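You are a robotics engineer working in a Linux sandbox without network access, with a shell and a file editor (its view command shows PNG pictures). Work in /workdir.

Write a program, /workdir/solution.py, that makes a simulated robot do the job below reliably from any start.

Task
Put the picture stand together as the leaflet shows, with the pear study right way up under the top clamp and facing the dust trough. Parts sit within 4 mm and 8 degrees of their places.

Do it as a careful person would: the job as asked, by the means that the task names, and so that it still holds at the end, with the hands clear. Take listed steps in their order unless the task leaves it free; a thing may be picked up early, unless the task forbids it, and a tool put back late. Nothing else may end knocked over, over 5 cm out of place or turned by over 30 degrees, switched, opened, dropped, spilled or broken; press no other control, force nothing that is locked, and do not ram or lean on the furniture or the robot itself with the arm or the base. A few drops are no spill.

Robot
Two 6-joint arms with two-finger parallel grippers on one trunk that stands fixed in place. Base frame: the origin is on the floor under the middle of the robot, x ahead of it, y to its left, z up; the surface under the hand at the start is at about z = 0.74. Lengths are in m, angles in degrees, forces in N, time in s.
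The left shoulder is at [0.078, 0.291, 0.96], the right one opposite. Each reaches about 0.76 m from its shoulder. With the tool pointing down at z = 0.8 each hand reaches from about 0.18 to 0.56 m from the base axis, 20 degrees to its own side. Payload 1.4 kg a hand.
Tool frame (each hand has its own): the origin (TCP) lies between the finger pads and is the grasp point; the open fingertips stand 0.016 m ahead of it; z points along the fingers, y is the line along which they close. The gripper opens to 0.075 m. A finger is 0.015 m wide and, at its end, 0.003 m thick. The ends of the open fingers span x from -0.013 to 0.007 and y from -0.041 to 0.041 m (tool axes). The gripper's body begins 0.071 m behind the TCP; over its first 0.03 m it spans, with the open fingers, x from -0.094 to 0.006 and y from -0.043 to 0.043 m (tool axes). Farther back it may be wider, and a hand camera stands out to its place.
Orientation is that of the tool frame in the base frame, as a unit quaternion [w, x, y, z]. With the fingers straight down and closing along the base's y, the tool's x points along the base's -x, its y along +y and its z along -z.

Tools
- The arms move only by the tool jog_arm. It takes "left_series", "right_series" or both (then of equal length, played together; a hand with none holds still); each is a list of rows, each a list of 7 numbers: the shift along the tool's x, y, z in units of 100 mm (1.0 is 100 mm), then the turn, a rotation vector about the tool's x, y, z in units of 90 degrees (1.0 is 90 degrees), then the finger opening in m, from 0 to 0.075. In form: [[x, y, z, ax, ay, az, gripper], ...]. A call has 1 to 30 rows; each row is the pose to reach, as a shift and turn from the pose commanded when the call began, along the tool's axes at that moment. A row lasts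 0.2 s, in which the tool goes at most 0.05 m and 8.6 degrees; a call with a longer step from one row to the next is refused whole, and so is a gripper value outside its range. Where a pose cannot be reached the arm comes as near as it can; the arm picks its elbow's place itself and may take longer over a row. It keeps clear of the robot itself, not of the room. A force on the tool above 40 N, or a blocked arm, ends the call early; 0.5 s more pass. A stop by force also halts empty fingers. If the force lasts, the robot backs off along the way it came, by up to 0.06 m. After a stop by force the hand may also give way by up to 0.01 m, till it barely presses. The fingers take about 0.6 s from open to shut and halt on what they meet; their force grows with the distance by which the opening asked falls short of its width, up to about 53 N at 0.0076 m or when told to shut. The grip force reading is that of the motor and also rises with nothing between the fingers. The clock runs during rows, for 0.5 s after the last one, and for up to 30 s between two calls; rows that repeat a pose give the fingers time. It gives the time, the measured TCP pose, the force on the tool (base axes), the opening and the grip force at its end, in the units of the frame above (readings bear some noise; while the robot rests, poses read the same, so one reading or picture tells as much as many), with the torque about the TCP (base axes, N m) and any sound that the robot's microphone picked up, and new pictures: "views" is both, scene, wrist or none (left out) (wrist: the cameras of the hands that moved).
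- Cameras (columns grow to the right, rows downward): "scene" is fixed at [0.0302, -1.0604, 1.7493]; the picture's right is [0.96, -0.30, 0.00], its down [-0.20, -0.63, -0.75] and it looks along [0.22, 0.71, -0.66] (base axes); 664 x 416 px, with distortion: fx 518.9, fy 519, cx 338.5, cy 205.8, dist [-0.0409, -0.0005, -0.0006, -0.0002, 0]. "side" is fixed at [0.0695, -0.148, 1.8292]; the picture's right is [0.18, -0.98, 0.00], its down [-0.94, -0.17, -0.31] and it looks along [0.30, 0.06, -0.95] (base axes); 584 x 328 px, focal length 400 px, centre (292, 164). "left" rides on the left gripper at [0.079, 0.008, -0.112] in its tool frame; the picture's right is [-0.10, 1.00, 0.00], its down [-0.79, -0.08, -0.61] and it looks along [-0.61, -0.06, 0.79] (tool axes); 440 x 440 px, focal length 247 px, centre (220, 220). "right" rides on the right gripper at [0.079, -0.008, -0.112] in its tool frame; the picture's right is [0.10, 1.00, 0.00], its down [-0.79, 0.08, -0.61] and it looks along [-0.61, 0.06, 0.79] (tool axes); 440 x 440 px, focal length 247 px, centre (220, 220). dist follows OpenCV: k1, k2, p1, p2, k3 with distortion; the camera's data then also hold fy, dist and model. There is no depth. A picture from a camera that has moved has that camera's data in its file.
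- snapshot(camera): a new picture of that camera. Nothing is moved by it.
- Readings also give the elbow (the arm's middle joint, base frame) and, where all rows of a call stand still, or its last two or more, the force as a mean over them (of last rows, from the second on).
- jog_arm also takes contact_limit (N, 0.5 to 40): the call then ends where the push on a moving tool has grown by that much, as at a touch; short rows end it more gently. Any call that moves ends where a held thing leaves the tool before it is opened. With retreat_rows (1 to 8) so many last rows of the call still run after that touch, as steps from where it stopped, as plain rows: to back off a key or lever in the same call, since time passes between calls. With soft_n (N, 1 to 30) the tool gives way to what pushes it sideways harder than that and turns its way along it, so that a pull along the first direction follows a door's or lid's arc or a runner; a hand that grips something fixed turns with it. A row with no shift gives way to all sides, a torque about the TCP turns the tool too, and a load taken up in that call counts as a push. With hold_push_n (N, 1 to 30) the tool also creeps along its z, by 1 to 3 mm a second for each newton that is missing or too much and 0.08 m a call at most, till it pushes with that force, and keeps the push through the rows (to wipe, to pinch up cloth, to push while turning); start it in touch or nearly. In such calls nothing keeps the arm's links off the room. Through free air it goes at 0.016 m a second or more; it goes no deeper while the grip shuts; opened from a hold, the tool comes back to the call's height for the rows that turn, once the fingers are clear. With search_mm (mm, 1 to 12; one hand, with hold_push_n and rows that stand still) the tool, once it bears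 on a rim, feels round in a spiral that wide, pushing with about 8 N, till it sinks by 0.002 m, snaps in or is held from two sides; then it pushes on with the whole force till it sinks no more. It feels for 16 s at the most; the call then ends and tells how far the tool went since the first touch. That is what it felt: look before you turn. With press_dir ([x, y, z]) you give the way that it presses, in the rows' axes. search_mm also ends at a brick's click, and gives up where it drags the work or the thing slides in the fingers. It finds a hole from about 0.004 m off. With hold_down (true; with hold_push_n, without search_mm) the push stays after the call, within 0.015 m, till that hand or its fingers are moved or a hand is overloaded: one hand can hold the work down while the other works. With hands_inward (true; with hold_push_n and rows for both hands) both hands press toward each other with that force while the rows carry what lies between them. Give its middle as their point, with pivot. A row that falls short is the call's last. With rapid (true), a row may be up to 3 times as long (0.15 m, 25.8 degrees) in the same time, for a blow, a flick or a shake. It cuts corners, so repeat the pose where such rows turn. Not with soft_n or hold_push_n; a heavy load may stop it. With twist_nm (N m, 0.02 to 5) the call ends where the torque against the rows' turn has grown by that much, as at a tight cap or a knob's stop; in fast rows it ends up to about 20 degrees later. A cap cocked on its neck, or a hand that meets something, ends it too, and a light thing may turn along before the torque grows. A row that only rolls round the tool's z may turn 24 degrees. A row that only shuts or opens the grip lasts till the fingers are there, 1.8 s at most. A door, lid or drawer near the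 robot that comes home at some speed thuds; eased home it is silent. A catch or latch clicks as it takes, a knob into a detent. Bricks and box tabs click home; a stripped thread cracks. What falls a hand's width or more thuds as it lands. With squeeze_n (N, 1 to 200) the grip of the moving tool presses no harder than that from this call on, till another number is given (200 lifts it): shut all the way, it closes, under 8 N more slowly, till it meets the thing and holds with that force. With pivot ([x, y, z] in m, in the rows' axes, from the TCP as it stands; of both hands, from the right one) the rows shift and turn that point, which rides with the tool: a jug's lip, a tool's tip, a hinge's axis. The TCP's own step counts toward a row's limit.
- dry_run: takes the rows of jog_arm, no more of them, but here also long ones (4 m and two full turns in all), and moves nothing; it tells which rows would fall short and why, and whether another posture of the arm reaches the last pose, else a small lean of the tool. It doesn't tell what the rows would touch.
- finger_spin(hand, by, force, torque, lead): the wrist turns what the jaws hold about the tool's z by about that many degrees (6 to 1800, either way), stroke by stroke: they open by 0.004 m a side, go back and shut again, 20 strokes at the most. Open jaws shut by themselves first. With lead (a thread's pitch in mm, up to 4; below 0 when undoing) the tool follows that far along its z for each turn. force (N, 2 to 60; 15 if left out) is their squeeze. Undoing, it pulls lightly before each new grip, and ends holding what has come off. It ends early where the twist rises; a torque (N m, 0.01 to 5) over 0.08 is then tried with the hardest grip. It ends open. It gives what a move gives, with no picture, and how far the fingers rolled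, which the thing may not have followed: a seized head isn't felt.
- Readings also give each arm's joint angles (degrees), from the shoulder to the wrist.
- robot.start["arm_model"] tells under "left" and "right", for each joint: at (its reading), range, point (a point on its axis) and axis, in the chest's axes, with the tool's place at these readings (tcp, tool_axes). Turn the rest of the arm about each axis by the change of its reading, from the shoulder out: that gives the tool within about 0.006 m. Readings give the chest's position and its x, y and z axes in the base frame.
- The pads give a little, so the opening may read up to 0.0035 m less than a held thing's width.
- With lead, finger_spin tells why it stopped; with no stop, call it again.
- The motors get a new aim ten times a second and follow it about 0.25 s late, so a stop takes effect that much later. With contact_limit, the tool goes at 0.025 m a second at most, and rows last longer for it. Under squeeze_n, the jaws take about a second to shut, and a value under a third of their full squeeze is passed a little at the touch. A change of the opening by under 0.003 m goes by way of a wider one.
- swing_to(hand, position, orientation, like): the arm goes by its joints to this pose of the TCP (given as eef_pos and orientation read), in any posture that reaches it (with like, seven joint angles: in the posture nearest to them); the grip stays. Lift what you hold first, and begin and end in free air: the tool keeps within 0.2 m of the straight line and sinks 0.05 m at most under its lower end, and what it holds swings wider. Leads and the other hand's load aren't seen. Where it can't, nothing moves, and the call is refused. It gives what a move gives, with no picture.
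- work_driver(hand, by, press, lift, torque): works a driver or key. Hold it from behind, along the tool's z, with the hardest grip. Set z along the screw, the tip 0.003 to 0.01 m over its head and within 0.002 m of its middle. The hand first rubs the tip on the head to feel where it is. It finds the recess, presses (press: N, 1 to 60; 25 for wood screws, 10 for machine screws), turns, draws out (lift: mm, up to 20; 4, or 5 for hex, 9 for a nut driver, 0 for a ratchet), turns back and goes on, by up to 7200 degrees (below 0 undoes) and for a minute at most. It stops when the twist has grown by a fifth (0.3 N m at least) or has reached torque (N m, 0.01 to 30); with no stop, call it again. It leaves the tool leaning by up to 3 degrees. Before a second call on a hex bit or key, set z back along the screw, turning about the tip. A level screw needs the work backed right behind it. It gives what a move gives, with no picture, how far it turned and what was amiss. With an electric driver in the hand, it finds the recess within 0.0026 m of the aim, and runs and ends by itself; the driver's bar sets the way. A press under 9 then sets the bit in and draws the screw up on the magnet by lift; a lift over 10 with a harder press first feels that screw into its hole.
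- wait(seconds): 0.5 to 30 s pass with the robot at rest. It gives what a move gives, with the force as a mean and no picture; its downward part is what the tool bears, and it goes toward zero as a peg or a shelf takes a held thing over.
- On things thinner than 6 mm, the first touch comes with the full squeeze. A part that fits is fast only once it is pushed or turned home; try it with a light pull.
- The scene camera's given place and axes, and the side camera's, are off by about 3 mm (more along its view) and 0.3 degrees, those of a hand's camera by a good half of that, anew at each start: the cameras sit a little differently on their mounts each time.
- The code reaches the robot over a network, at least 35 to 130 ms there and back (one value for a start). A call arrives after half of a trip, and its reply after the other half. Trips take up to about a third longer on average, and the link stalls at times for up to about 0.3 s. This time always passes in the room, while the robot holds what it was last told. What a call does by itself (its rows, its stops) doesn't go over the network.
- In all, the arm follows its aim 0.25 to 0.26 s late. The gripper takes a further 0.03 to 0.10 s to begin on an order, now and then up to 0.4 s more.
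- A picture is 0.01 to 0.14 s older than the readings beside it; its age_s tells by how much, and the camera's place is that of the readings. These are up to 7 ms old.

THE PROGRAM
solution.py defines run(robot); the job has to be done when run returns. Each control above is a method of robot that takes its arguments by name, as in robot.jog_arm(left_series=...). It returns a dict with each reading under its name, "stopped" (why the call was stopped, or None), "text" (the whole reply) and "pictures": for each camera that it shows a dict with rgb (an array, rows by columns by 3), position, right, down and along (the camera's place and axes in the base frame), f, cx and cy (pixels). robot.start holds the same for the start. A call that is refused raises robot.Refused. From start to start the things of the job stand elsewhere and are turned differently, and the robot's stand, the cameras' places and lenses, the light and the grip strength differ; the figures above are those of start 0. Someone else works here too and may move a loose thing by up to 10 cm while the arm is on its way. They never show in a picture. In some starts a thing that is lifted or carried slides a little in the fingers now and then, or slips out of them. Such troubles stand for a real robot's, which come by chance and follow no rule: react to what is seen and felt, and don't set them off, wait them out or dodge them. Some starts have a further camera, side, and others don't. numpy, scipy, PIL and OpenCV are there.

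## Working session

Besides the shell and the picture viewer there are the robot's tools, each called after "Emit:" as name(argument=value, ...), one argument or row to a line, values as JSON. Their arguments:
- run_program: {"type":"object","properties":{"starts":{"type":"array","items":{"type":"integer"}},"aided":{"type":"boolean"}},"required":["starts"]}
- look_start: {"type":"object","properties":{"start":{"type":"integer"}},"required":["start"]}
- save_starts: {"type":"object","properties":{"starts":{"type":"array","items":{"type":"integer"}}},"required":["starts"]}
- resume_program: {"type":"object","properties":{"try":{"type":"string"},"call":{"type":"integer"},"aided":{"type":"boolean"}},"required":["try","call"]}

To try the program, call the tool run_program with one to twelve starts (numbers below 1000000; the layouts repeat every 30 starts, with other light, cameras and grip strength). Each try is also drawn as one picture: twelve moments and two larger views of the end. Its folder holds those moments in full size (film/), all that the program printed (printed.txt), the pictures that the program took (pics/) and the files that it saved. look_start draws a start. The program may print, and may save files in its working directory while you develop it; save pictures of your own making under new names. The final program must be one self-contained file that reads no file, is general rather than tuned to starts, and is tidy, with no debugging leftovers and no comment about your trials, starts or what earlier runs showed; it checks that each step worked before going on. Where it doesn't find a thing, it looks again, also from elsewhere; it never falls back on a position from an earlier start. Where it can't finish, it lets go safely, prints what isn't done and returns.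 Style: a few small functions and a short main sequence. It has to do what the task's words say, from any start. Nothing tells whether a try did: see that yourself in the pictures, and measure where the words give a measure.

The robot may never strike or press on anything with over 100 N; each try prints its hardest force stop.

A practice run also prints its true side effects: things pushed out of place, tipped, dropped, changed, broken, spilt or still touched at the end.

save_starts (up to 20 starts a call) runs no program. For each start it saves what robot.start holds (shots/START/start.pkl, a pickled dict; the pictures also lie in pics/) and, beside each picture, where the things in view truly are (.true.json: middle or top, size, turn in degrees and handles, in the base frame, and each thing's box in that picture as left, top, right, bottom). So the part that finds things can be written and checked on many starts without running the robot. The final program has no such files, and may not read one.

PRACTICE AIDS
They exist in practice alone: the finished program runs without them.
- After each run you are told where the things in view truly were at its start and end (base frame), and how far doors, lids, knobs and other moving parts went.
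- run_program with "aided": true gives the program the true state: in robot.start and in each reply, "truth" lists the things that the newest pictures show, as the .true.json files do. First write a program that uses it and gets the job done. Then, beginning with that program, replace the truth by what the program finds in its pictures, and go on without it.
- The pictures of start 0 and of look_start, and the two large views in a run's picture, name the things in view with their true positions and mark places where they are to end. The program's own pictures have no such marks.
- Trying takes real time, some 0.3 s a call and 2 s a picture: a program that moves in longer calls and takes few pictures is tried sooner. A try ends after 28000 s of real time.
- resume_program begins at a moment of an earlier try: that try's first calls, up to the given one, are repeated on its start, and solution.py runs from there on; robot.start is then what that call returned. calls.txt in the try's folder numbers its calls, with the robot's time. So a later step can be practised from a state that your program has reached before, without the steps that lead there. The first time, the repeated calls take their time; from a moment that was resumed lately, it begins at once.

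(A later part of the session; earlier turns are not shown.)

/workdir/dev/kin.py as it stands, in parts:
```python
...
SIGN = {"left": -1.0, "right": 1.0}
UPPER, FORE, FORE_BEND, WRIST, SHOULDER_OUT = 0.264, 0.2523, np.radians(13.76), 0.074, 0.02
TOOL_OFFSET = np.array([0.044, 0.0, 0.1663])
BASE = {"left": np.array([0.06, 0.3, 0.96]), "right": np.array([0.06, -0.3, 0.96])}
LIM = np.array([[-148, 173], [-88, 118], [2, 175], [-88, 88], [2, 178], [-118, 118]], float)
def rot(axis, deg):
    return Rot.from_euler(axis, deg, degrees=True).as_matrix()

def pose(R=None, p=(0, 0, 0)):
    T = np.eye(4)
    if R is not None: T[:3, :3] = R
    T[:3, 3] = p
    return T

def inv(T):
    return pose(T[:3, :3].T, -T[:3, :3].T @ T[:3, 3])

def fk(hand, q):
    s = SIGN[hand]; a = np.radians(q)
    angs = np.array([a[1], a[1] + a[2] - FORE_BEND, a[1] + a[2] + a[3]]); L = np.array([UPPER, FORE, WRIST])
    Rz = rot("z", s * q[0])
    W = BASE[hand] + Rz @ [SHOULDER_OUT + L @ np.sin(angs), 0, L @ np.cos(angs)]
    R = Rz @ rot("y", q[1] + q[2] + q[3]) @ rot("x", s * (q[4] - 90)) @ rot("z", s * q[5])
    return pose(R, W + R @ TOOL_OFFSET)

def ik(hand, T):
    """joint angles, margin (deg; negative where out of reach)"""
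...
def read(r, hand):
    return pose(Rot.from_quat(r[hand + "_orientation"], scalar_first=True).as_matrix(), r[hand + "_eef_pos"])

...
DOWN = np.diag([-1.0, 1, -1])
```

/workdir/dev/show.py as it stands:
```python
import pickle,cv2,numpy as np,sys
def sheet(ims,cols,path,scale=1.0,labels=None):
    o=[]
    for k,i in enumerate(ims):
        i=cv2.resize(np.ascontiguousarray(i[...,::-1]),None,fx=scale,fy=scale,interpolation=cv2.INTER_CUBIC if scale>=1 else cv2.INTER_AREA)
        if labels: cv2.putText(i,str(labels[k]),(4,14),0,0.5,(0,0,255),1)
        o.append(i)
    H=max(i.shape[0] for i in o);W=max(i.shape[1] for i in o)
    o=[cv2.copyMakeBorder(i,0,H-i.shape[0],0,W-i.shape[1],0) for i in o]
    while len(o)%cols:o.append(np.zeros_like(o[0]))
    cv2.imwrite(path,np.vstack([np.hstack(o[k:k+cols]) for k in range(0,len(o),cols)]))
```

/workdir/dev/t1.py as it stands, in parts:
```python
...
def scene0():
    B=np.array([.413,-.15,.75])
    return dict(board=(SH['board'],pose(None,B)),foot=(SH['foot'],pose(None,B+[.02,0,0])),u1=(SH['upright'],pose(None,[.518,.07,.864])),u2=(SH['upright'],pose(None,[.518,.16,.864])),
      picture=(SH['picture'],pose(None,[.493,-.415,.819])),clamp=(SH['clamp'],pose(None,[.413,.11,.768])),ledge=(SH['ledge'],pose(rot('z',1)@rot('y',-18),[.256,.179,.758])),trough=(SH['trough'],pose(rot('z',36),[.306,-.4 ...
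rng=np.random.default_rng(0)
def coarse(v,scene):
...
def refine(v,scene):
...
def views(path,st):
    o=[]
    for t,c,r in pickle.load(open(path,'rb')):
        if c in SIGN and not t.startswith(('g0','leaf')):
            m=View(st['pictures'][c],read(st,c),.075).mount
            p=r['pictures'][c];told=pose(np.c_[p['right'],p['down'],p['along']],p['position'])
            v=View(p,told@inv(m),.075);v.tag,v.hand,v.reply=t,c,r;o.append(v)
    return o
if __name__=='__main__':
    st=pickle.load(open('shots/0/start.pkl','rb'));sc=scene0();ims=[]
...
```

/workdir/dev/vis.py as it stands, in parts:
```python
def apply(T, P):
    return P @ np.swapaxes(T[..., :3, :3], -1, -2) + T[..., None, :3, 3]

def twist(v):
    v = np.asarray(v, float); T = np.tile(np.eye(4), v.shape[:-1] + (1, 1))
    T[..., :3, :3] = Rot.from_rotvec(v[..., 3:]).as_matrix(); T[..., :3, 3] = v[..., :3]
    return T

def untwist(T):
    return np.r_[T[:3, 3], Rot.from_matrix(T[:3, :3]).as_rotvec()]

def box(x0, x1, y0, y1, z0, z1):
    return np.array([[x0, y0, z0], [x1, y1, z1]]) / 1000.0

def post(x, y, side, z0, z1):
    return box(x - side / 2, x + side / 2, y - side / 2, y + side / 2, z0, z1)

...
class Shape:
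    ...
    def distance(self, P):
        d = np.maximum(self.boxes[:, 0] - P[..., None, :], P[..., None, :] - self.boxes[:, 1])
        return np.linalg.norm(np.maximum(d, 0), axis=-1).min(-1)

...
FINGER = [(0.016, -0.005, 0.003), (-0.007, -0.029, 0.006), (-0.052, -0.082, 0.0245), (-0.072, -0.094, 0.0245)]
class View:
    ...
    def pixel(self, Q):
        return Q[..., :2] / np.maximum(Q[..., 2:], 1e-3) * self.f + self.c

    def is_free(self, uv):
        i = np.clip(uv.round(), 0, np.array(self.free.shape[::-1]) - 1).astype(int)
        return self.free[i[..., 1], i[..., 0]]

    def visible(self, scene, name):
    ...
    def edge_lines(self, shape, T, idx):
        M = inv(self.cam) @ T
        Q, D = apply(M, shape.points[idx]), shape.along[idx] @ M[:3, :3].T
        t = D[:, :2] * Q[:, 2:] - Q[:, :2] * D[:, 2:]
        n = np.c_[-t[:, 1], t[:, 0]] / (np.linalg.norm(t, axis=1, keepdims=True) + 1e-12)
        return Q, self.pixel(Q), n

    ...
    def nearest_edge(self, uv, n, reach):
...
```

View /workdir/pics/m1.png

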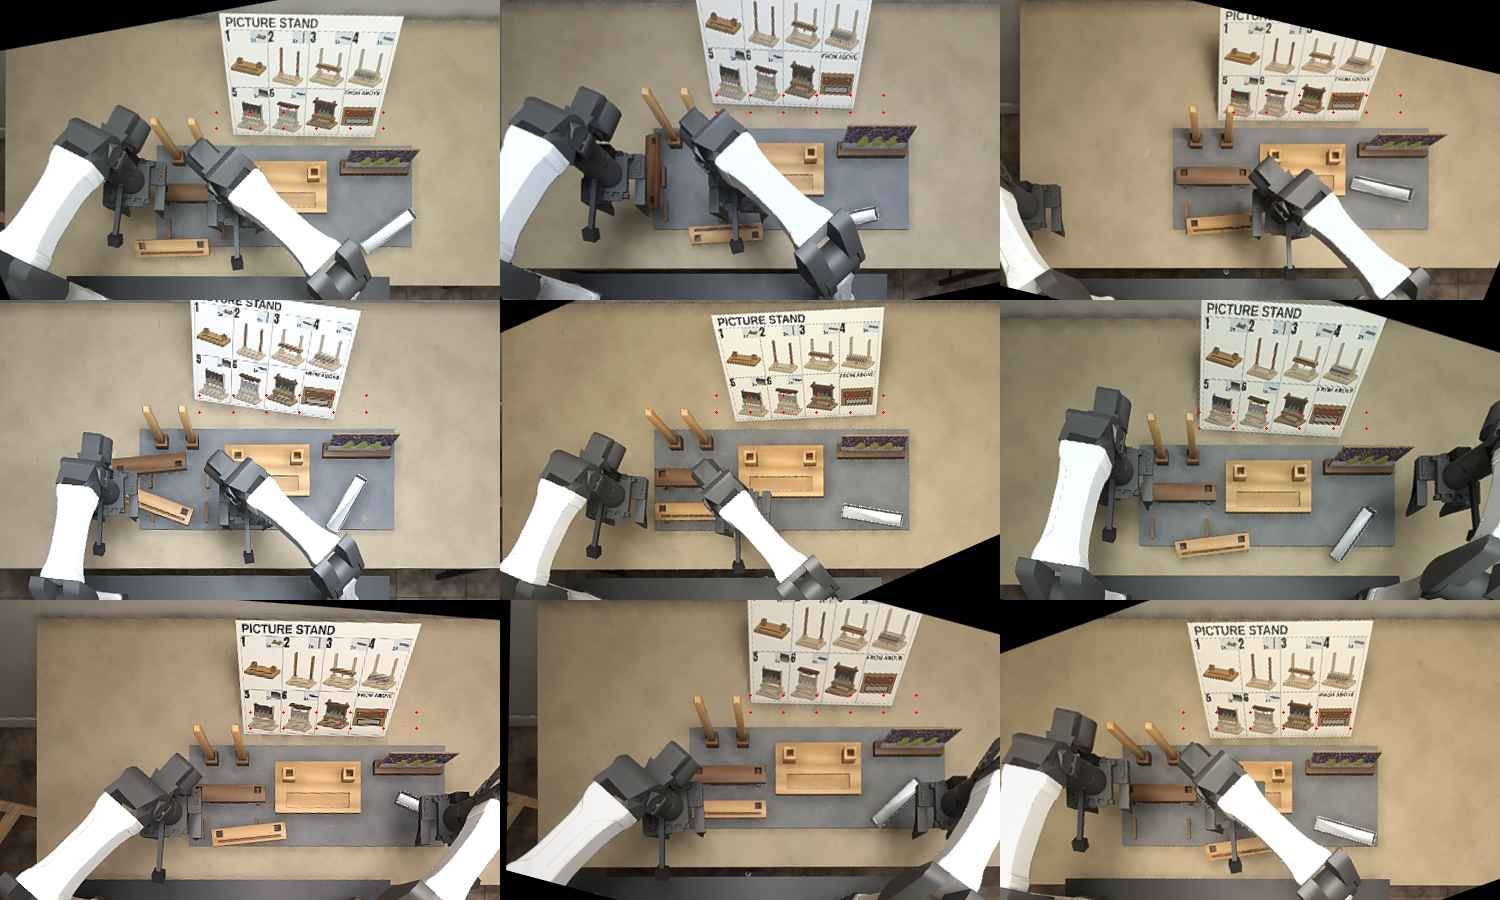

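```bash
cd /workdir; cat > dev/mov.py <<'EOF'
def rots(axis, a):
    return Rot.from_rotvec(np.asarray(a)[..., None] * np.eye(3)[axis]).as_matrix()

def frames(hand, q):
    s = SIGN[hand]; a = np.radians(np.atleast_2d(q)).T
    T = np.tile(np.eye(4), (5, a.shape[1], 1, 1)); Rz = rots(2, s * a[0])
    p = BASE[hand] + Rz[:, :, 0] * SHOULDER_OUT
    for k, (ang, length) in enumerate([(a[1], UPPER), (a[1] + a[2] - FORE_BEND, FORE), (a[1] + a[2] + a[3], WRIST)]):
        R = Rz @ rots(1, ang); T[k, :, :3, :3], T[k, :, :3, 3] = R, p
        p = p + R[:, :, 2] * length
    R = R @ rots(0, s * (a[4] - np.pi / 2)) @ rots(2, s * a[5])
    T[3, :, :3, :3], T[3, :, :3, 3] = R, p + R @ TOOL_OFFSET
    return T[:4]

def hand_balls(width):
    b = []
    for z in (0.014, 0.004, -0.007, -0.02, -0.035, -0.052):
        back, thick = (np.interp(-z, [-f[0] for f in FINGER], [f[k] for f in FINGER]) for k in (1, 2))
        for x in np.linspace(0.008 - thick / 2, back + thick / 2, 2 if z > 0.01 else 4):
            b += [(x, s * (width + thick) / 2, z, thick / 2) for s in (-1, 1)]
    b += [(x, y, -0.082, 0.02) for x in (-0.008, -0.044, -0.08) for y in (-0.028, 0, 0.028)]
    b += [(-0.044, 0, z, 0.033) for z in (-0.115, -0.145, -0.175)]
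    b += [(x, 0, -0.125, 0.012) for x in (0, 0.02, 0.04, 0.06)] + [(0.088, 0, -0.124, 0.028)]
    return np.array(b)

LINK_BALLS = [np.array([(0, 0, z, 0.045) for z in (0.13, 0.2, 0.264)]), np.array([(-0.02, 0, z, 0.045) for z in (0.06, 0.12, 0.18)] + [(0, 0, 0.25, 0.045)]),
              np.array([(-0.06, 0, 0.074, 0.04), (-0.045, 0, 0.03, 0.035)])]

def clearance(hand, q, scene, width=0.075):
    balls = LINK_BALLS + [hand_balls(width)]
    P = np.concatenate([apply(T, b[:, :3]) for T, b in zip(frames(hand, q), balls)], 1); r = np.hstack([b[:, 3] for b in balls])
    return np.min([(s.distance(apply(inv(T), P)) - r).min(1) for s, T in scene.values()], 0)

def room(B):
    return dict(table=(Shape([box(195, 1000, -1000, 1000, 700, 740), box(-300, 160, -445, 445, 700, 835)], step=1), pose()),
                leaflet=(Shape([box(0, 100, -310, 270, 0, 320)], step=1), pose(rot('y', 30), B + [0.16, 0, -0.01])))

class Arm:
    def __init__(self, robot, hand):
        self.robot, self.hand, self.r = robot, hand, robot.start
        self.cmd = read(self.r, hand); self.grip = 0.075
    def rows(self, poses, hold=2, **kw):
        poses = list(poses) + [poses[-1]] * hold
        for k in range(0, len(poses), 30):
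            part = poses[k:k + 30]
            rows = [np.r_[untwist(inv(self.cmd) @ T) * np.repeat([10, 2 / np.pi], 3), self.grip].tolist() for T in part]
            self.r = self.robot.jog_arm(**{self.hand + "_series": rows}, **kw); self.cmd = part[-1]
            if self.r["stopped"]:
                print(self.r["stopped"]); self.cmd = read(self.r, self.hand); return False
        return True
    def line(self, T, **kw):
        d = untwist(inv(self.cmd) @ T); n = int(max(np.linalg.norm(d[:3]) / 0.02, np.linalg.norm(d[3:]) / 0.1)) + 1
        return self.rows([self.cmd @ twist(d * k / n) for k in range(1, n + 1)], **kw)
    def travel(self, T, scene, **kw):
        a, b = ik(self.hand, self.cmd)[0], ik(self.hand, T)[0]; rng = np.random.default_rng(0)
        for k in range(300):
            via = np.clip((a + b) / 2 + rng.normal(size=6) * min(k, 40), LIM[:, 0] + 3, LIM[:, 1] - 3)
            q = np.vstack([np.linspace(u, v, int(np.abs(u - v).sum() / 5) + 2)[1:] for u, v in ((a, via), (via, b))])
            if clearance(self.hand, q, scene).min() > 0.02:
                return self.rows(frames(self.hand, q)[3], **kw)
        return False
EOF
python3 - <<'EOF'
t=open('/workdir/dev/t1.py').read()
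sh=t[t.index('SH=dict'):t.index('rng=np')]
open('/workdir/solution.py','w').write(open('/workdir/dev/kin.py').read()+open('/workdir/dev/vis.py').read()+open('/workdir/dev/mov.py').read()+sh+'''
LOG=[]
def err(a):
    e=untwist(inv(a.cmd)@read(a.r,a.hand));return np.r_[(read(a.r,a.hand)-a.cmd)[:3,3]*1000,np.degrees(e[3:])],ik(a.hand,read(a.r,a.hand))[0]-ik(a.hand,a.cmd)[0]
def run(robot):
    np.set_printoptions(precision=1,suppress=True,linewidth=200)
    sc=scene0();sc.update(room(np.array([.413,-.15,.75])))
    A={h:Arm(robot,h) for h in SIGN};rng=np.random.default_rng(1)
    park={h:fk(h,[-60,0,95,80,90,0]) for h in SIGN}
    for h in SIGN: A[h].travel(park[h],sc);print(err(A[h]))
    for h,a in A.items():
        targets=[(.47,-.065,.8),(.518,.07,.78),(.413,.11,.77),(.313,.11,.77),(.413,.19,.77),(.313,.19,.77),(.313,.03,.77)] if h=='left' else [(.47,-.235,.8),(.47,-.065,.8),(.395,-.15,.77),(.493,-.33,.8),(.493,-.5,.8),(.354,-.498,.76),(.433,-.15,.77)]
        for k in range(21):
            for _ in range(3000):
                R=Rot.from_rotvec(np.r_[rng.normal(size=2)*.3,0]).as_matrix()@rot('z',rng.uniform(-130,130))@DOWN
                T=pose(R,targets[k%7]-R@(np.array([.079,0,-.112])+np.array([-.3,0,.95])*rng.uniform(.17,.2+.05*(k//7))))
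                q,m=ik(h,T)
                if m>6 and clearance(h,q,sc)[0]>.03 and a.travel(T,sc,hold=3): break
            e=err(a);r=robot.snapshot(camera=h);r.update({k:v for k,v in a.r.items() if k!='pictures'});LOG.append(('v%d'%k,h,r))
            a.r=robot.wait(seconds=1);print(h,k,a.r['clock'],q,*e,err(a)[0],a.r[h+'_ft_force'])
        if h=='right':
            a.travel(pose(rot('z',80)@DOWN,[.46,-.17,.88]),sc);T0=a.cmd;print('steps',*err(a))
            for ax in range(3):
                for d in (1,2,3,4,3,2,1,0):
                    a.line(pose(None,np.eye(3)[ax]*d/1000)@T0,hold=1,views='wrist');LOG.append(('s%d_%d'%(ax,d),h,a.r));print(ax,d,*err(a))
        a.travel(park[h],sc)
    pickle.dump(LOG,open('log.pkl','wb'))
''')
EOF
```

```text
(no output)
```

Emit:
run_program(
  starts=[29],
)

```text
start 29: the program ran to its end; ended at 584 s after 202 calls; force stops 0; side effects: none; picture: runs/004_start29/film.png
truly, at the start (base frame, m): square upright middle [0.518, 0.16, 0.864], turned -90.0 degrees; square upright middle [0.518, 0.07, 0.864], turned -90.0 degrees; grooved ledge middle [0.313, 0.11, 0.768], turned -90.0 degrees; small pear study middle [0.493, -0.415, 0.819], turned -90.0 degrees; top clamp middle [0.413, 0.11, 0.768], turned -90.0 degrees; dust trough middle [0.354, -0.498, 0.761], turned -13.0 degrees; picture stand work board middle [0.413, -0.15, 0.76], turned -90.0 degrees; stand foot middle [0.433, -0.15, 0.779], turned -90.0 degrees
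truly, at the end (base frame, m): square upright middle [0.518, 0.16, 0.864], turned -90.0 degrees; square upright middle [0.518, 0.07, 0.864], turned -90.0 degrees; grooved ledge middle [0.313, 0.11, 0.768], turned -90.0 degrees; small pear study middle [0.493, -0.415, 0.819], turned -90.0 degrees; top clamp middle [0.413, 0.11, 0.768], turned -90.0 degrees; dust trough middle [0.354, -0.498, 0.761], turned -13.0 degrees
03.8  49.5  89.6 -43.8] [ 1.1 -3.5 -5.1 -0.5  1.5  1. ] [-0.4  1.5 -0.8  0.7  0.6  0.6] [ 1.  -3.4 -5.1 -0.5  1.5  1. ] [3.4, 1.1, 1.2]
right 17 514.2 [-7.5 31.6 69.8 75.8 92.1 95.9] [-1.3  4.2  4.5 -0.5  0.6 -0.9] [ 0.3 -0.9  0.4 -0.1 -0.5 -0.5] [-1.2  4.   4.5 -0.5  0.6 -0.9] [-4.5, 0.8, -1.6]
right 18 526.5 [-38.7   9.  109.4  33.8  73.5  37.1] [ 0.3  0.7 -6.9  1.4  0.8  0.6] [ 0.4  1.3 -0.5  0.6  0.9  0.5] [ 0.2  0.6 -6.9  1.4  0.8  0.6] [2.4, -2.2, 0.9]
right 19 533.2 [-18.5   3.2 119.5  42.2 109.7  26.5] [ 3.6 -0.8 -3.4 -0.6  0.3  0.8] [-0.4  0.9 -0.2 -0.8 -0.7  0.4] [ 3.5 -0.7 -3.4 -0.6  0.3  0.8] [3.8, -1.4, -1.0]
right 20 544.5 [ 22.7  16.5 107.6  42.6  81.3 -74.9] [-0.4 -4.8  2.7  0.8  0.7  0.6] [-0.3 -1.   0.8 -0.4  0.8  0.4] [-0.3 -4.7  2.8  0.8  0.7  0.6] [-3.5, -2.0, -0.3]
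steps [-0.3 -1.5  4.4  0.3 -1.2 -0. ] [-0.5 -1.4  1.1 -0.7 -0.9 -0.5]
0 1 [ 0.  -0.9  5.   0.4 -1.2 -0. ] [-0.4 -1.3  0.9 -0.5 -0.8 -0.4]
0 2 [-0.1 -0.3  5.6  0.4 -1.2 -0. ] [-0.3 -1.3  0.8 -0.4 -0.8 -0.3]
0 3 [-0.9 -0.3  5.2  0.3 -1.1 -0. ] [-0.3 -1.4  1.  -0.4 -0.7 -0.3]
0 4 [-0.5 -0.1  6.2  0.4 -1.2 -0. ] [-0.3 -1.4  0.8 -0.3 -0.8 -0.3]
0 3 [ 0.7  0.2  6.2  0.4 -1.2 -0. ] [-0.3 -1.1  0.3 -0.1 -0.8 -0.3]
0 2 [ 1.9  0.5  6.4  0.5 -1.3 -0. ] [-0.3 -0.9 -0.1 -0.  -0.8 -0.4]
0 1 [ 2.7  0.7  6.5  0.5 -1.2 -0. ] [-0.3 -0.7 -0.4  0.1 -0.7 -0.3]
0 0 [ 2.1  0.4  4.9  0.2 -1.   0.1] [-0.3 -0.4 -0.5  0.2 -0.7 -0.2]
1 1 [ 0.7 -0.6  3.9  0.  -0.9  0.1] [-0.4 -0.6 -0.1  0.2 -0.8 -0.3]
1 2 [ 0.5 -1.4  3.9  0.  -0.9  0.1] [-0.5 -0.7  0.1  0.1 -0.7 -0.3]
1 3 [ 0.2 -1.4  3.7  0.  -0.9  0.1] [-0.5 -0.8  0.3 -0.  -0.7 -0.3]
1 4 [ 0.  -2.1  3.6 -0.1 -1.   0.1] [-0.6 -0.8  0.4 -0.1 -0.9 -0.4]
1 3 [-0.1 -1.2  3.6 -0.1 -1.   0.1] [-0.5 -0.8  0.3 -0.  -0.9 -0.3]
1 2 [ 0.2 -0.2  3.6  0.  -0.9  0.1] [-0.3 -0.6  0.1  0.  -0.7 -0.2]
1 1 [ 0.1  0.6  3.6 -0.1 -1.   0.1] [-0.3 -0.5 -0.1  0.2 -0.9 -0.1]
1 0 [ 0.2  1.3  3.6 -0.1 -1.   0.1] [-0.2 -0.5 -0.2  0.2 -0.9 -0. ]
2 1 [ 0.2  1.3  2.6 -0.1 -1.   0.1] [-0.2 -0.4 -0.1  0.  -0.9 -0. ]
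2 2 [ 0.1  1.3  1.5 -0.1 -1.   0.1] [-0.2 -0.4  0.2 -0.2 -0.9 -0. ]
2 3 [-0.3  1.   0.7 -0.1 -0.8  0.2] [-0.1 -0.4  0.4 -0.4 -0.7  0.1]
2 4 [-0.5  1.1 -0.3 -0.2 -0.8  0.1] [-0.1 -0.3  0.4 -0.3 -0.8 -0. ]
2 3 [-0.5  1.4  0.9 -0.2 -0.8  0.1] [-0.1 -0.3  0.1 -0.1 -0.8  0. ]
2 2 [-0.1  1.   1.7 -0.1 -0.8  0.1] [-0.2 -0.4  0.1 -0.1 -0.7 -0. ]
2 1 [-0.2  1.1  2.8 -0.1 -0.8  0.1] [-0.1 -0.4 -0.   0.1 -0.7  0. ]
2 0 [ 0.   1.3  3.6 -0.1 -0.8  0.1] [-0.1 -0.4 -0.3  0.3 -0.7  0. ]
```

```bash
cd /workdir; cat > dev/t3.py <<'EOF'
exec(open('dev/t1.py').read().split("if __name__")[0])
exec(open('dev/shapes.py').read())
sc=scene0();sc['ledge']=(SH['ledge'],pose(None,[.313,.11,.768]));sc['trough']=(SH['trough'],pose(rot('z',77),[.354,-.498,.761]))
st=pickle.load(open('shots/29/start.pkl','rb'))
V=views('runs/004_start29/log.pkl',st)
import os
if os.path.exists('dev/cams.pkl'):
    for v,c in zip(V,pickle.load(open('dev/cams.pkl','rb'))):v.cam=c
else:
    for v in V: coarse(v,sc);refine(v,sc)
# bundle over face coordinates
keys={}
def key(n,a,x):return keys.setdefault((n,a,round(x*1000,1)),len(keys))
PAR={}
for n,(s,T) in sc.items():
    a=s.along.argmax(1);PAR[n]=np.array([[key(n,(k+d)%3,p[(k+d)%3]) for d in(1,2)] for p,k in zip(s.points,a)])
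x=np.zeros(len(keys));W=[v for v in V if v.tag[0]=='v']
vis=[{n:v.visible(sc,n) for n in sc} for v in W]
import copy
for reach in (5,4,3,3,2,2,2,1.5,1.5):
    N=len(x)+6*len(W);H=np.eye(N)*1e3;g0=np.zeros(N);H[:len(x),:len(x)]=np.eye(len(x))*5e6;g0[:len(x)]=-5e6*x;Qs=[]
    for k,v in enumerate(W):
        ww=[]
        for n,i in vis[k].items():
            if not len(i):continue
            s,T=sc[n];s=copy.copy(s);a=s.along.argmax(1);E=np.eye(3);s.points=s.points+E[(a+1)%3]*x[PAR[n][:,:1]]+E[(a+2)%3]*x[PAR[n][:,1:]]
            Q,uv,nn=v.edge_lines(s,T,i);off,q=v.nearest_edge(uv,nn,reach);w=q/(1+(off/(reach/3))**2);ww+=list(w)
            g=np.c_[nn,-(nn*Q[:,:2]).sum(1)/Q[:,2]]*v.f/Q[:,2:];gl=g@(inv(v.cam)@T)[:3,:3]
            J=np.zeros((len(i),N));J[:,len(x)+6*k:len(x)+6*k+6]=-np.c_[g,np.cross(Q,g)]
            for d in(1,2):J[np.arange(len(i)),PAR[n][i,d-1]]=gl[np.arange(len(i)),(a[i]+d)%3]
            H+=J.T@(J*w[:,None]);g0+=J.T@(w*off)
        Qs.append(np.mean(ww))
    d=np.linalg.solve(H,g0);x+=d[:len(x)]
    for k,v in enumerate(W):v.cam=v.cam@twist(d[len(x)+6*k:len(x)+6*k+6])
print(np.array(Qs))
for n in sc:
    for a in range(3): print(n,'xyz'[a],' '.join('%g>%.1f'%(k[2],k[2]+1000*x[i]) for k,i in sorted(keys.items()) if k[:2]==(n,a) and H[i,i]>8e6))
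pickle.dump([v.cam for v in V],open('dev/cams.pkl','wb'))
EOF
cat > dev/shapes.py <<'EOF'
SH=dict(
 board=Shape([box(-150,150,-380,380,-10,0),post(105,220,36,0,30),post(105,310,36,0,30),box(65,95,-365,-165,0,28)]+[box(-130,-70,y-4,y+4,0,8) for y in (180,340)]+[box(-30,30,y-4,y+4,0,16) for y in (180,340)],
    [post(105,220,21,4,30),post(105,310,21,4,30),box(76,84,-357,-173,4,28)]),
 foot=Shape([box(-75,75,-125,125,0,22),post(35,-85,36,22,58),post(35,85,36,22,58)],[post(35,-85,20,10,58),post(35,85,20,10,58),box(-60,-16,-92,92,17,22)]),
 upright=Shape([post(0,0,18,-110,110)]), picture=Shape([box(-2.5,2.5,-90,90,-65,65)]),
 ledge=Shape([box(-25,25,-108,108,-10,10)],[post(8,-85,20,-10,10),post(8,85,20,-10,10),box(-18,-10,-92,92,2,10)]),
 clamp=Shape([box(-25,25,-108,108,-2,14),box(-22,-17,-50,50,-14,-2)],[post(8,-85,20,-10,14),post(8,85,20,-10,14)]),
 trough=Shape([box(-20,20,-90,90,-11,11)],[box(-18,18,-88,88,-9,11)]))
EOF
export OMP_NUM_THREADS=1; time python3 dev/t3.py
```

```text
Shell command timed out.
Tool interaction exceeded 880.0 seconds.
```

```bash

```

```text
(no output)
```

```bash
ps aux | grep t3.py | head -3; free -m; ls -t /tmp/bash_jobs.*/ | head -3; ls -la /workdir/dev
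```

```text
agent     1487  0.0  0.0   4320  2676 ?        S    13:58   0:00 grep t3.py
               total        used        free      shared  buff/cache   available
Mem:            3984         307        3672          13         222        3677
Swap:              0           0           0
12fdbc131f9e
a8bce254564a
total 44
drwxr-xr-x 2 agent agent 4096 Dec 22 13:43 .
drwxr-xr-x 7 agent agent 4096 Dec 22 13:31 ..
-rw-r--r-- 1 agent agent 2479 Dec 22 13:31 kin.py
-rw-r--r-- 1 agent agent 3579 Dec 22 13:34 mov.py
-rw-r--r-- 1 agent agent  840 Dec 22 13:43 shapes.py
-rw-r--r-- 1 agent agent  632 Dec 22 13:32 show.py
-rw-r--r-- 1 agent agent 3682 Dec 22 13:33 t1.py
-rw-r--r-- 1 agent agent 1565 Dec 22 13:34 t2.py
-rw-r--r-- 1 agent agent 2068 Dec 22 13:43 t3.py
-rw-r--r-- 1 agent agent 7669 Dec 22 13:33 vis.py
```

```bash
cd /workdir; cat > py <<'EOF'
#!/bin/bash
export OMP_NUM_THREADS=1 OPENBLAS_NUM_THREADS=1
ulimit -v 3000000
exec timeout ${TMO:-550} python3 "$@"
EOF
chmod +x py; sed -i 's/for v in V: coarse(v,sc);refine(v,sc)/for v in V: coarse(v,sc);refine(v,sc);del v.maps/' dev/t3.py; time ./py dev/t3.py
```

```text
[0.52 0.52 0.67 0.66 0.63 0.7  0.65 0.61 0.68 0.65 0.63 0.62 0.6  0.67 0.63 0.67 0.61 0.67 0.66 0.64 0.63 0.47 0.59 0.65 0.56 0.64 0.49 0.61 0.63 0.52 0.7  0.69 0.59 0.64 0.65 0.62 0.65 0.68 0.59
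 0.59 0.49 0.69]
board x -150>-149.7 -130>-129.4 -70>-70.1 -30>-29.4 30>30.1 65>61.5 76>76.1 84>83.1 87>87.9 94.5>95.5 95>95.7 115.5>115.8 123>123.1 150>149.6
board y -380>-379.9 -365>-364.4 -357>-356.6 -173>-172.6 -165>-165.4 176>175.7 184>184.6 202>202.4 209.5>209.8 230.5>230.3 238>237.9 292>292.6 299.5>299.6 320.5>320.4 328>327.9 336>335.6 344>344.9 380>379.8
board z -10>-8.5 0>0.9 8>8.4 16>16.0 28>26.1 30>29.9
foot x -75>-74.4 -60>-59.1 -16>-16.1 17>13.5 25>22.5 45>42.0 53>49.2 75>75.0
foot y -125>-125.1 -103>-103.2 -95>-95.8 -92>-92.3 -75>-75.9 -67>-67.6 67>67.3 75>74.9 92>91.4 95>94.3 103>102.3 125>124.8
foot z 17>15.8 22>21.9 58>57.6
u1 x -9>-8.0 9>9.5
u1 y -9>-8.5 9>8.8
u1 z 110>110.1
u2 x -9>-8.1 9>9.7
u2 y -9>-8.4 9>9.0
u2 z 
picture x -2.5>-2.2 2.5>2.5
picture y -90>-89.2 90>89.6
picture z 65>64.6
clamp x -25>-24.4 -22>-23.4 -2>-0.0 18>19.1 25>25.1
clamp y -108>-107.8 -95>-94.7 -75>-75.3 75>75.7 95>94.9 108>108.1
clamp z -14>-16.4 -2>-0.2 14>14.4
ledge x -25>-24.4 -18>-16.4 -10>-9.8 -2>-0.0 18>18.9 25>25.1
ledge y -108>-107.6 -95>-94.5 -92>-91.4 -75>-75.4 75>75.8 92>91.5 95>94.8 108>108.2
ledge z -10>-8.2 2>1.8 10>10.6
trough x -20>-20.2 -18>-19.0 18>19.0 20>19.0
trough y -90>-89.4 -88>-89.2 88>88.4 90>89.7
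trough z -9>-9.5 11>10.8
real	0m37.601s
user	0m36.114s
sys	0m1.054s
```

```bash
cd /workdir; cat > dev/shapes.py <<'EOF'
SH=dict(
 board=Shape([box(-150,150,-380,380,-10,0),post(105,220,36,0,30),post(105,310,36,0,30),box(62,98,-365,-165,0,26)]+[box(-130,-70,y-4,y+4,0,8) for y in (180,340)]+[box(-30,30,y-4,y+4,0,18) for y in (180,340)],
    [post(105,220,20.4,4,30),post(105,310,20.4,4,30),box(76.5,83.5,-357,-173,4,26)]),
 foot=Shape([box(-75,75,-125,125,0,22),post(32,-85,35.4,22,58),post(32,85,35.4,22,58)],[post(32,-85,19.4,22,58),post(32,85,19.4,22,58),box(-59.5,-16.5,-91.5,91.5,16,22)]),
 upright=Shape([post(0,0,18,-110,110)]), picture=Shape([box(-2.5,2.5,-90,90,-65,65)]),
 ledge=Shape([box(-25,25,-108,108,-10,10)],[post(9,-85,19.4,-10,10),post(9,85,19.4,-10,10),box(-17,-10,-91.5,91.5,2,10)]),
 clamp=Shape([box(-25,25,-108,108,0,14),box(-23,-17,-50,50,-14,0)],[post(9,-85,19.4,-10,14),post(9,85,19.4,-10,14)]),
 trough=Shape([box(-20,20,-90,90,-11,11)],[box(-18.5,18.5,-88.5,88.5,-9.5,11)]))
EOF
time ./py dev/t3.py; cat > dev/t4.py <<'EOF'
exec(open('dev/t3.py').read().split("# bundle")[0])
def crops(name,p,k,half=.028,cond=lambda v:True):
    o=[]
    for v in V[:42]:
        P=apply(sc[name][1],np.array([p])/1000);Q=apply(inv(v.cam),P)[0];uv=v.pixel(Q);h=half*v.f/Q[2]
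        if Q[2]>0 and all(v.is_free(uv+np.array(d)*h*.5) for d in[(1,1),(1,-1),(-1,1),(-1,-1)]) and cond(v):
            s=120/h;o.append((Q[2],cv2.warpAffine((255*(v.rgb/255)**.7).astype('uint8'),np.array([[s,0,120-s*uv[0]],[0,s,120-s*uv[1]]]),(240,240),flags=cv2.INTER_CUBIC)))
    return [i for _,i in sorted(o,key=lambda a:a[0])[:k]]
sheet(crops('foot',(32,-85,58),3)+crops('foot',(32,85,58),3)+crops('ledge',(0,85,10),3)+crops('ledge',(0,-85,10),3)+crops('clamp',(9,85,14),2)+crops('clamp',(-25,50,0),2,cond=lambda v:v.cam[0,3]<.33)+crops('clamp',(-25,-50,0),2,cond=lambda v:v.cam[0,3]<.33)+crops('trough',(0,80,0),2)+crops('picture',(0,90,-40),2)+crops('picture',(0,0,20),2,.1),6,'pics/m1.png')
EOF
./py dev/t4.py
```

```text
[0.56 0.55 0.67 0.67 0.64 0.7  0.64 0.66 0.69 0.67 0.64 0.63 0.56 0.67 0.65 0.69 0.63 0.67 0.67 0.62 0.65 0.46 0.68 0.69 0.7  0.75 0.48 0.69 0.74 0.7  0.72 0.78 0.72 0.77 0.71 0.75 0.74 0.73 0.71
 0.56 0.51 0.76]
board x -150>-149.8 -130>-129.5 -70>-70.2 -30>-29.5 30>30.0 62>60.4 76.5>76.9 83.5>82.8 87>87.8 94.8>95.4 98>99.5 123>123.1 150>149.6
board y -380>-380.1 -365>-364.5 -173>-172.9 -165>-165.6 176>175.5 184>184.6 202>202.3 209.8>209.8 230.2>230.1 238>237.7 292>292.4 299.8>299.5 320.2>320.2 328>327.8 336>335.6 344>344.8 380>379.7
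board z -10>-8.5 0>1.0 8>8.2 18>17.4 26>23.5 30>29.9
foot x -75>-74.5 -59.5>-59.2 -16.5>-16.4 14.3>12.9 22.3>21.0 41.7>39.7 49.7>48.0 75>74.8
foot y -125>-125.0 -102.7>-103.0 -94.7>-94.8 -91.5>-91.2 -75.3>-76.1 -67.3>-67.8 67.3>67.4 75.3>75.5 91.5>91.0 94.7>94.2 102.7>102.3 125>124.7
foot z 16>15.9 22>21.8 58>57.8
u1 x -9>-8.2 9>9.3
u1 y -9>-8.7 9>8.7
u1 z 110>110.1
u2 x -9>-8.2 9>9.5
u2 y -9>-8.5 9>8.9
u2 z 
picture x -2.5>-2.1 2.5>2.4
picture y -90>-89.3 90>89.6
picture z 65>65.4
clamp x -25>-24.7 -23>-24.0 -0.7>-0.2 18.7>19.0 25>24.8
clamp y -108>-107.9 -94.7>-94.6 -75.3>-75.3 50>50.2 75.3>75.7 94.7>94.8 108>108.0
clamp z -14>-16.1 0>-0.0 14>14.4
ledge x -25>-24.5 -17>-15.9 -10>-10.1 -0.7>-0.1 18.7>18.8 25>25.0
ledge y -108>-107.6 -94.7>-94.5 -91.5>-91.2 -75.3>-75.5 75.3>75.8 91.5>91.3 94.7>94.8 108>108.1
ledge z -10>-8.2 2>2.4 10>10.5
trough x -20>-20.2 -18.5>-18.7 18.5>19.5 20>19.5
trough y -90>-89.1 -88.5>-89.0 88.5>89.2 90>89.8
trough z -9.5>-9.8 11>10.8
real	0m3.916s
user	0m3.649s
sys	0m0.263s
```

View /workdir/pics/m1.png

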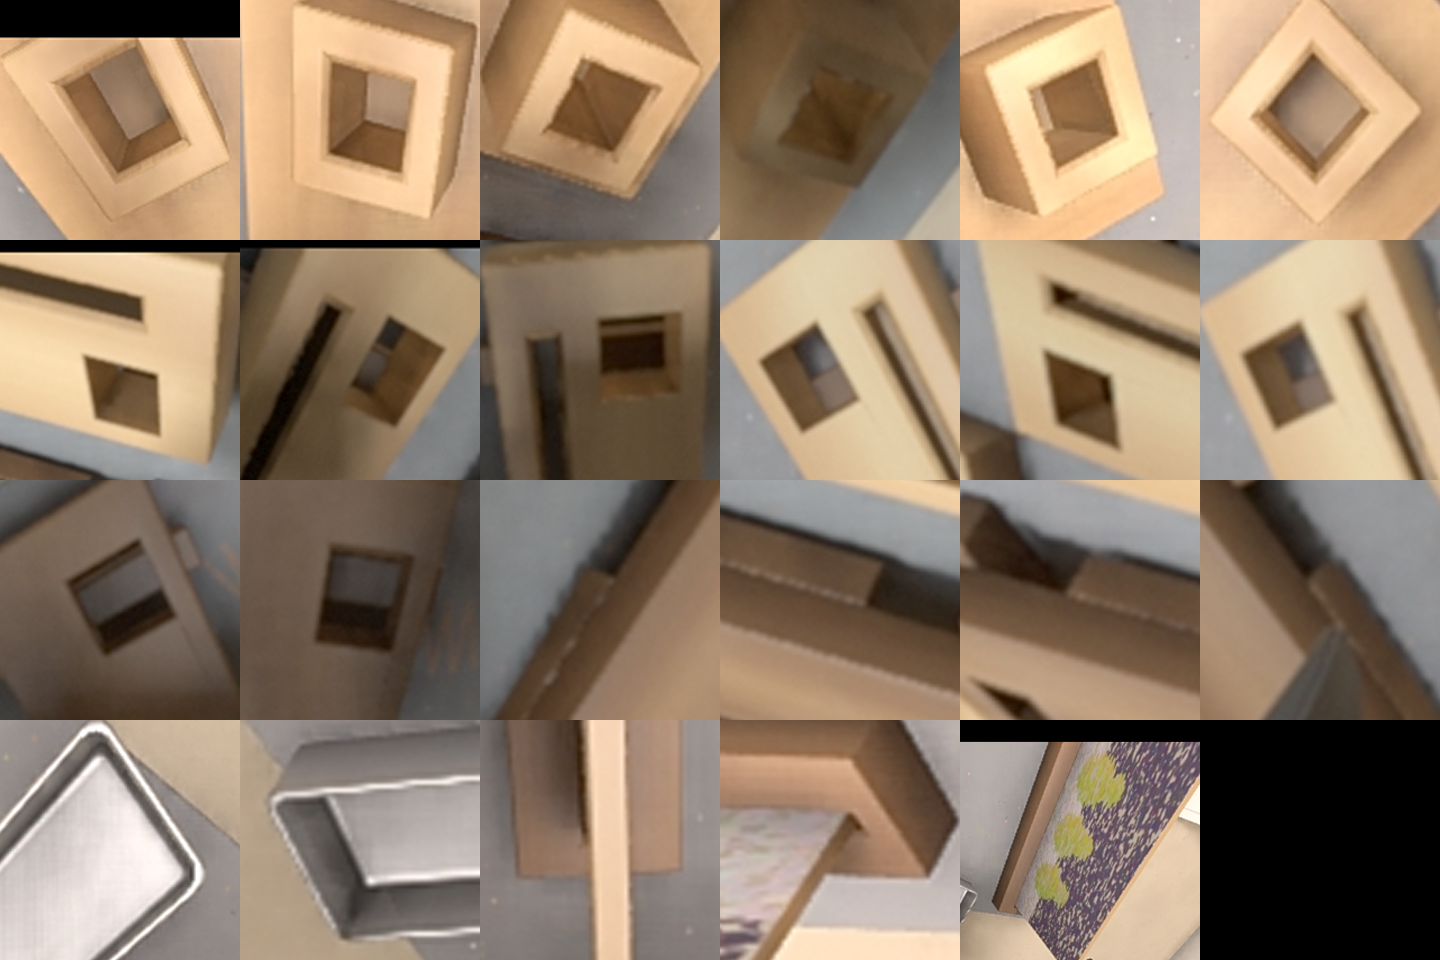

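```bash
cd /workdir; cat > dev/shapes.py <<'EOF'
SH=dict(
 board=Shape([box(-150,150,-380,380,-10,0),post(105,220,35.6,0,30),post(105,310,35.6,0,30),box(60,100,-365,-165,0,22)]+[box(-130,-70,y-4.5,y+4.5,0,8) for y in (180,340)]+[box(-30,30,y-4.5,y+4.5,0,18) for y in (180,340)],
    [post(105,220,20.4,4,30),post(105,310,20.4,4,30),box(76.5,83.5,-357,-173,4,26)]),
 foot=Shape([box(-75,75,-125,125,0,22),post(30,-85,35,22,58),post(30,85,35,22,58)],[post(30,-85,18.8,0,58),post(30,85,18.8,0,58),box(-59.3,-16.7,-91.2,91.2,16,22)]),
 upright=Shape([post(0,0,18,-110,110)]), picture=Shape([box(-2.5,2.5,-90,90,-65,65)]),
 ledge=Shape([box(-25,25,-108,108,-10,10)],[post(9,-85,19,-10,10),post(9,85,19,-10,10),box(-16,-10,-91.2,91.2,2,10)]),
 clamp=Shape([box(-25,25,-108,108,0,14),box(-25,-17,-50,50,-14,0)],[post(9,-85,19,-10,14),post(9,85,19,-10,14)]),
 trough=Shape([box(-20,20,-90,90,-11,11)],[box(-18.5,18.5,-88.5,88.5,-9.5,11)]))
EOF
./py dev/t3.py | grep -v '^u\|^pic\|^tro' | cut -c1-220; cat > dev/t5.py <<'EOF'
exec(open('dev/t3.py').read().split("# bundle")[0]);exec(open('dev/mov.py').read())
from scipy.optimize import least_squares
for v in V: v.qual=refine(v,sc)
def grav(h,q):
    def U(q):
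        F=frames(h,q)[:,0];return 9.81*(1.4*(F[0]@[0,0,.132,1])[2]+1.0*(F[1]@[0,0,.14,1])[2]+.47*(F[2]@[-.04,0,.06,1])[2]+.9*(F[3]@[-.044,0,-.12,1])[2])
    return np.array([-(U(q+np.eye(6)[k]*.1)-U(q))/np.radians(.1) for k in range(6)])
for h in SIGN:
    W=[v for v in V[:42] if v.hand==h and v.qual[0]>.6];Q=[ik(h,read(v.reply,h))[0] for v in W];G=[grav(h,q) for q in Q]
    for name,use in (('offset',[1,0,0,0,0]),('+mount,base',[1,0,0,1,1]),('+flex',[1,1,0,1,1]),('+lash',[1,1,1,1,1])):
        def res(x,full=False):
            x=x.reshape(5,6)*np.array(use)[:,None];sc_=np.r_[[1e-3]*3,[np.pi/180]*3]
            r=np.array([untwist(inv(twist(x[4]*sc_)@fk(h,q+x[0]+x[1]*g+x[2]*np.tanh(g/.02))@twist(x[3]*sc_))@v.cam@inv(v.mount))/sc_ for v,q,g in zip(W,Q,G)])
            return r if full else np.r_[(r/[1,1,1,.3,.3,.3]).ravel(),(x/np.array([[5]*6,[1]*6,[.5]*6,[1,1,1,.15,.15,.15],[1,1,1,.1,.1,.1]])).ravel()]
        r=least_squares(res,np.zeros(30),loss='soft_l1');print(h,name,len(W),res(r.x,1).std(0))
    print(r.x.reshape(5,6))
v0=V[42]
for v in V[42:]:
    A,B=read(v.reply,'right'),v.cam@inv(v.mount);e=untwist(inv(A)@B);print(v.tag,np.array(v.qual),(A-read(v0.reply,'right'))[:3,3]*1000,(B-A)[:3,3]*1000,np.degrees(e[3:]))
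EOF
./py dev/t5.py
```

```text
[0.57 0.56 0.68 0.68 0.65 0.74 0.64 0.66 0.7  0.68 0.64 0.62 0.57 0.67 0.63 0.69 0.65 0.67 0.68 0.61 0.66 0.46 0.73 0.69 0.69 0.77 0.49 0.7  0.76 0.74 0.7  0.79 0.71 0.78 0.73 0.76 0.74 0.73 0.72
 0.51 0.54 0.78]
board x -150>-149.9 -130>-129.6 -70>-70.3 -30>-29.7 30>29.8 60>60.0 76.5>76.7 83.5>82.8 87.2>87.6 94.8>95.1 100>99.5 122.8>122.8 150>149.3
board y -380>-380.0 -365>-364.8 -173>-173.0 -165>-165.6 175.5>175.4 184.5>184.5 202.2>202.3 209.8>209.8 230.2>230.1 237.8>237.7 292.2>292.4 299.8>299.5 320.2>320.2 327.8>327.7 335.5>335.6 344.5>344.9 380>379.6
board z -10>-8.6 0>0.7 8>8.1 18>17.2 22>22.1 30>29.7
foot x -75>-74.7 -59.3>-59.2 -16.7>-16.7 12.5>12.5 20.6>20.7 39.4>39.3 47.5>47.7 75>74.5
foot y -125>-124.8 -102.5>-102.8 -94.4>-94.6 -91.2>-91.0 -75.6>-76.0 -67.5>-67.7 67.5>67.5 75.6>75.6 91.2>91.0 94.4>94.2 102.5>102.4 125>124.7
foot z 16>15.8 22>21.6 58>57.5
clamp x -25>-24.9 -0.5>-0.4 18.5>18.7 25>24.6
clamp y -108>-107.9 -94.5>-94.6 -75.5>-75.4 50>50.5 75.5>75.6 94.5>94.7 108>107.9
clamp z -14>-15.6 0>-0.2 14>14.2
ledge x -25>-24.6 -16>-15.7 -10>-10.3 -0.5>-0.2 18.5>18.7 25>24.8
ledge y -108>-107.6 -94.5>-94.5 -91.2>-91.1 -75.5>-75.5 75.5>75.8 91.2>91.2 94.5>94.7 108>108.1
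ledge z -10>-8.4 2>2.4 10>10.2
left offset 20 [3.03 2.07 1.16 0.43 0.2  0.2 ]
left +mount,base 20 [1.22 0.87 0.82 0.29 0.17 0.22]
left +flex 20 [1.08 0.76 0.83 0.27 0.16 0.21]
left +lash 20 [1.06 0.72 0.81 0.27 0.17 0.21]
[[-0.13 -0.47  0.1   2.45 -0.44  0.47]
 [ 0.    0.05  0.01  0.67  0.55  0.  ]
 [ 0.   -0.    0.    0.02 -0.14 -0.  ]
 [-0.93 -1.81 -0.47 -0.12  0.02  0.01]
 [ 9.27  1.16  0.11 -0.02  0.12 -0.05]]
right offset 17 [7.02 4.63 1.92 0.34 0.31 0.21]
right +mount,base 17 [1.51 1.05 1.2  0.33 0.32 0.2 ]
right +flex 17 [1.35 1.01 1.05 0.27 0.26 0.2 ]
right +lash 17 [1.35 0.97 1.05 0.29 0.26 0.2 ]
[[ 0.43 -1.58  1.37  3.17  1.71  1.15]
 [-0.    0.07 -0.08  0.95  1.13 -0.  ]
 [-0.   -0.02  0.01  0.03  0.16  0.  ]
 [ 3.03  0.14 -0.07 -0.01  0.08 -0.  ]
 [16.25  0.56 -0.08 -0.01  0.04  0.07]]
s0_1 [  0.78 751.  ] [0. 0. 0.] [ -0.1  -10.43   5.46] [-1.71  3.36  0.8 ]
s0_2 [  0.79 743.  ] [0.9 0.6 0.6] [  0.11 -10.5    5.53] [-1.78  3.38  0.78]
s0_3 [  0.78 749.  ] [1.1 0.6 0.2] [  0.1  -10.43   5.61] [-1.75  3.32  0.78]
s0_4 [  0.79 762.  ] [2.5 0.8 1.2] [-0.02 -9.93  5.52] [-1.75  3.42  0.78]
s0_3 [  0.76 783.  ] [2.7 1.1 1.2] [ -0.12 -10.26   5.58] [-1.79  3.44  0.76]
s0_2 [  0.78 757.  ] [2.9 1.4 1.4] [ -0.52 -10.61   5.26] [-1.83  3.49  0.77]
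s0_1 [  0.79 761.  ] [2.7 1.6 1.5] [ -0.46 -10.69   5.01] [-1.92  3.43  0.84]
s0_0 [  0.78 742.  ] [ 1.1  1.3 -0.1] [ -0.61 -10.86   5.28] [-1.93  3.43  0.71]
s1_1 [  0.77 742.  ] [-0.3  1.3 -1.1] [ -0.32 -10.88   5.32] [-1.94  3.49  0.74]
s1_2 [  0.79 747.  ] [-0.5  1.5 -1.1] [ -0.38 -10.87   5.2 ] [-1.9   3.47  0.75]
s1_3 [  0.79 744.  ] [-0.8  2.5 -1.3] [ -0.6  -10.66   5.37] [-1.89  3.48  0.73]
s1_4 [  0.79 723.  ] [-1.   2.8 -1.4] [ -0.39 -10.61   5.48] [-1.83  3.6   0.74]
s1_3 [  0.79 743.  ] [-1.1  2.7 -1.4] [ -0.38 -10.42   5.44] [-1.83  3.59  0.75]
s1_2 [  0.8 743. ] [-0.8  2.7 -1.4] [ -0.73 -10.41   5.34] [-1.92  3.52  0.74]
s1_1 [  0.8 732. ] [-0.9  2.5 -1.4] [ -0.62 -10.2    5.43] [-1.84  3.62  0.73]
s1_0 [  0.81 743.  ] [-0.8  2.2 -1.4] [-0.77 -9.9   5.35] [-1.84  3.62  0.73]
s2_1 [  0.81 743.  ] [-0.8  2.2 -1.4] [-0.76 -9.85  5.15] [-1.88  3.65  0.73]
s2_2 [  0.81 733.  ] [-0.9  2.2 -1.5] [-0.59 -9.87  5.31] [-1.91  3.65  0.72]
s2_3 [  0.8 736. ] [-1.3  1.9 -1.3] [-0.28 -9.6   5.08] [-1.91  3.48  0.63]
s2_4 [  0.81 733.  ] [-1.5  2.  -1.3] [-0.01 -9.62  5.06] [-1.75  3.49  0.73]
s2_3 [  0.81 710.  ] [-1.5  2.3 -1.1] [ -0.05 -10.01   4.86] [-1.75  3.49  0.72]
s2_2 [  0.81 706.  ] [-1.1  1.9 -1.3] [-0.46 -9.58  5.07] [-1.91  3.51  0.72]
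s2_1 [  0.8 734. ] [-1.2  2.  -1.2] [-0.43 -9.67  4.93] [-1.91  3.51  0.71]
s2_0 [  0.81 710.  ] [-1.   2.2 -1.4] [-0.64 -9.91  5.08] [-1.91  3.52  0.71]
```

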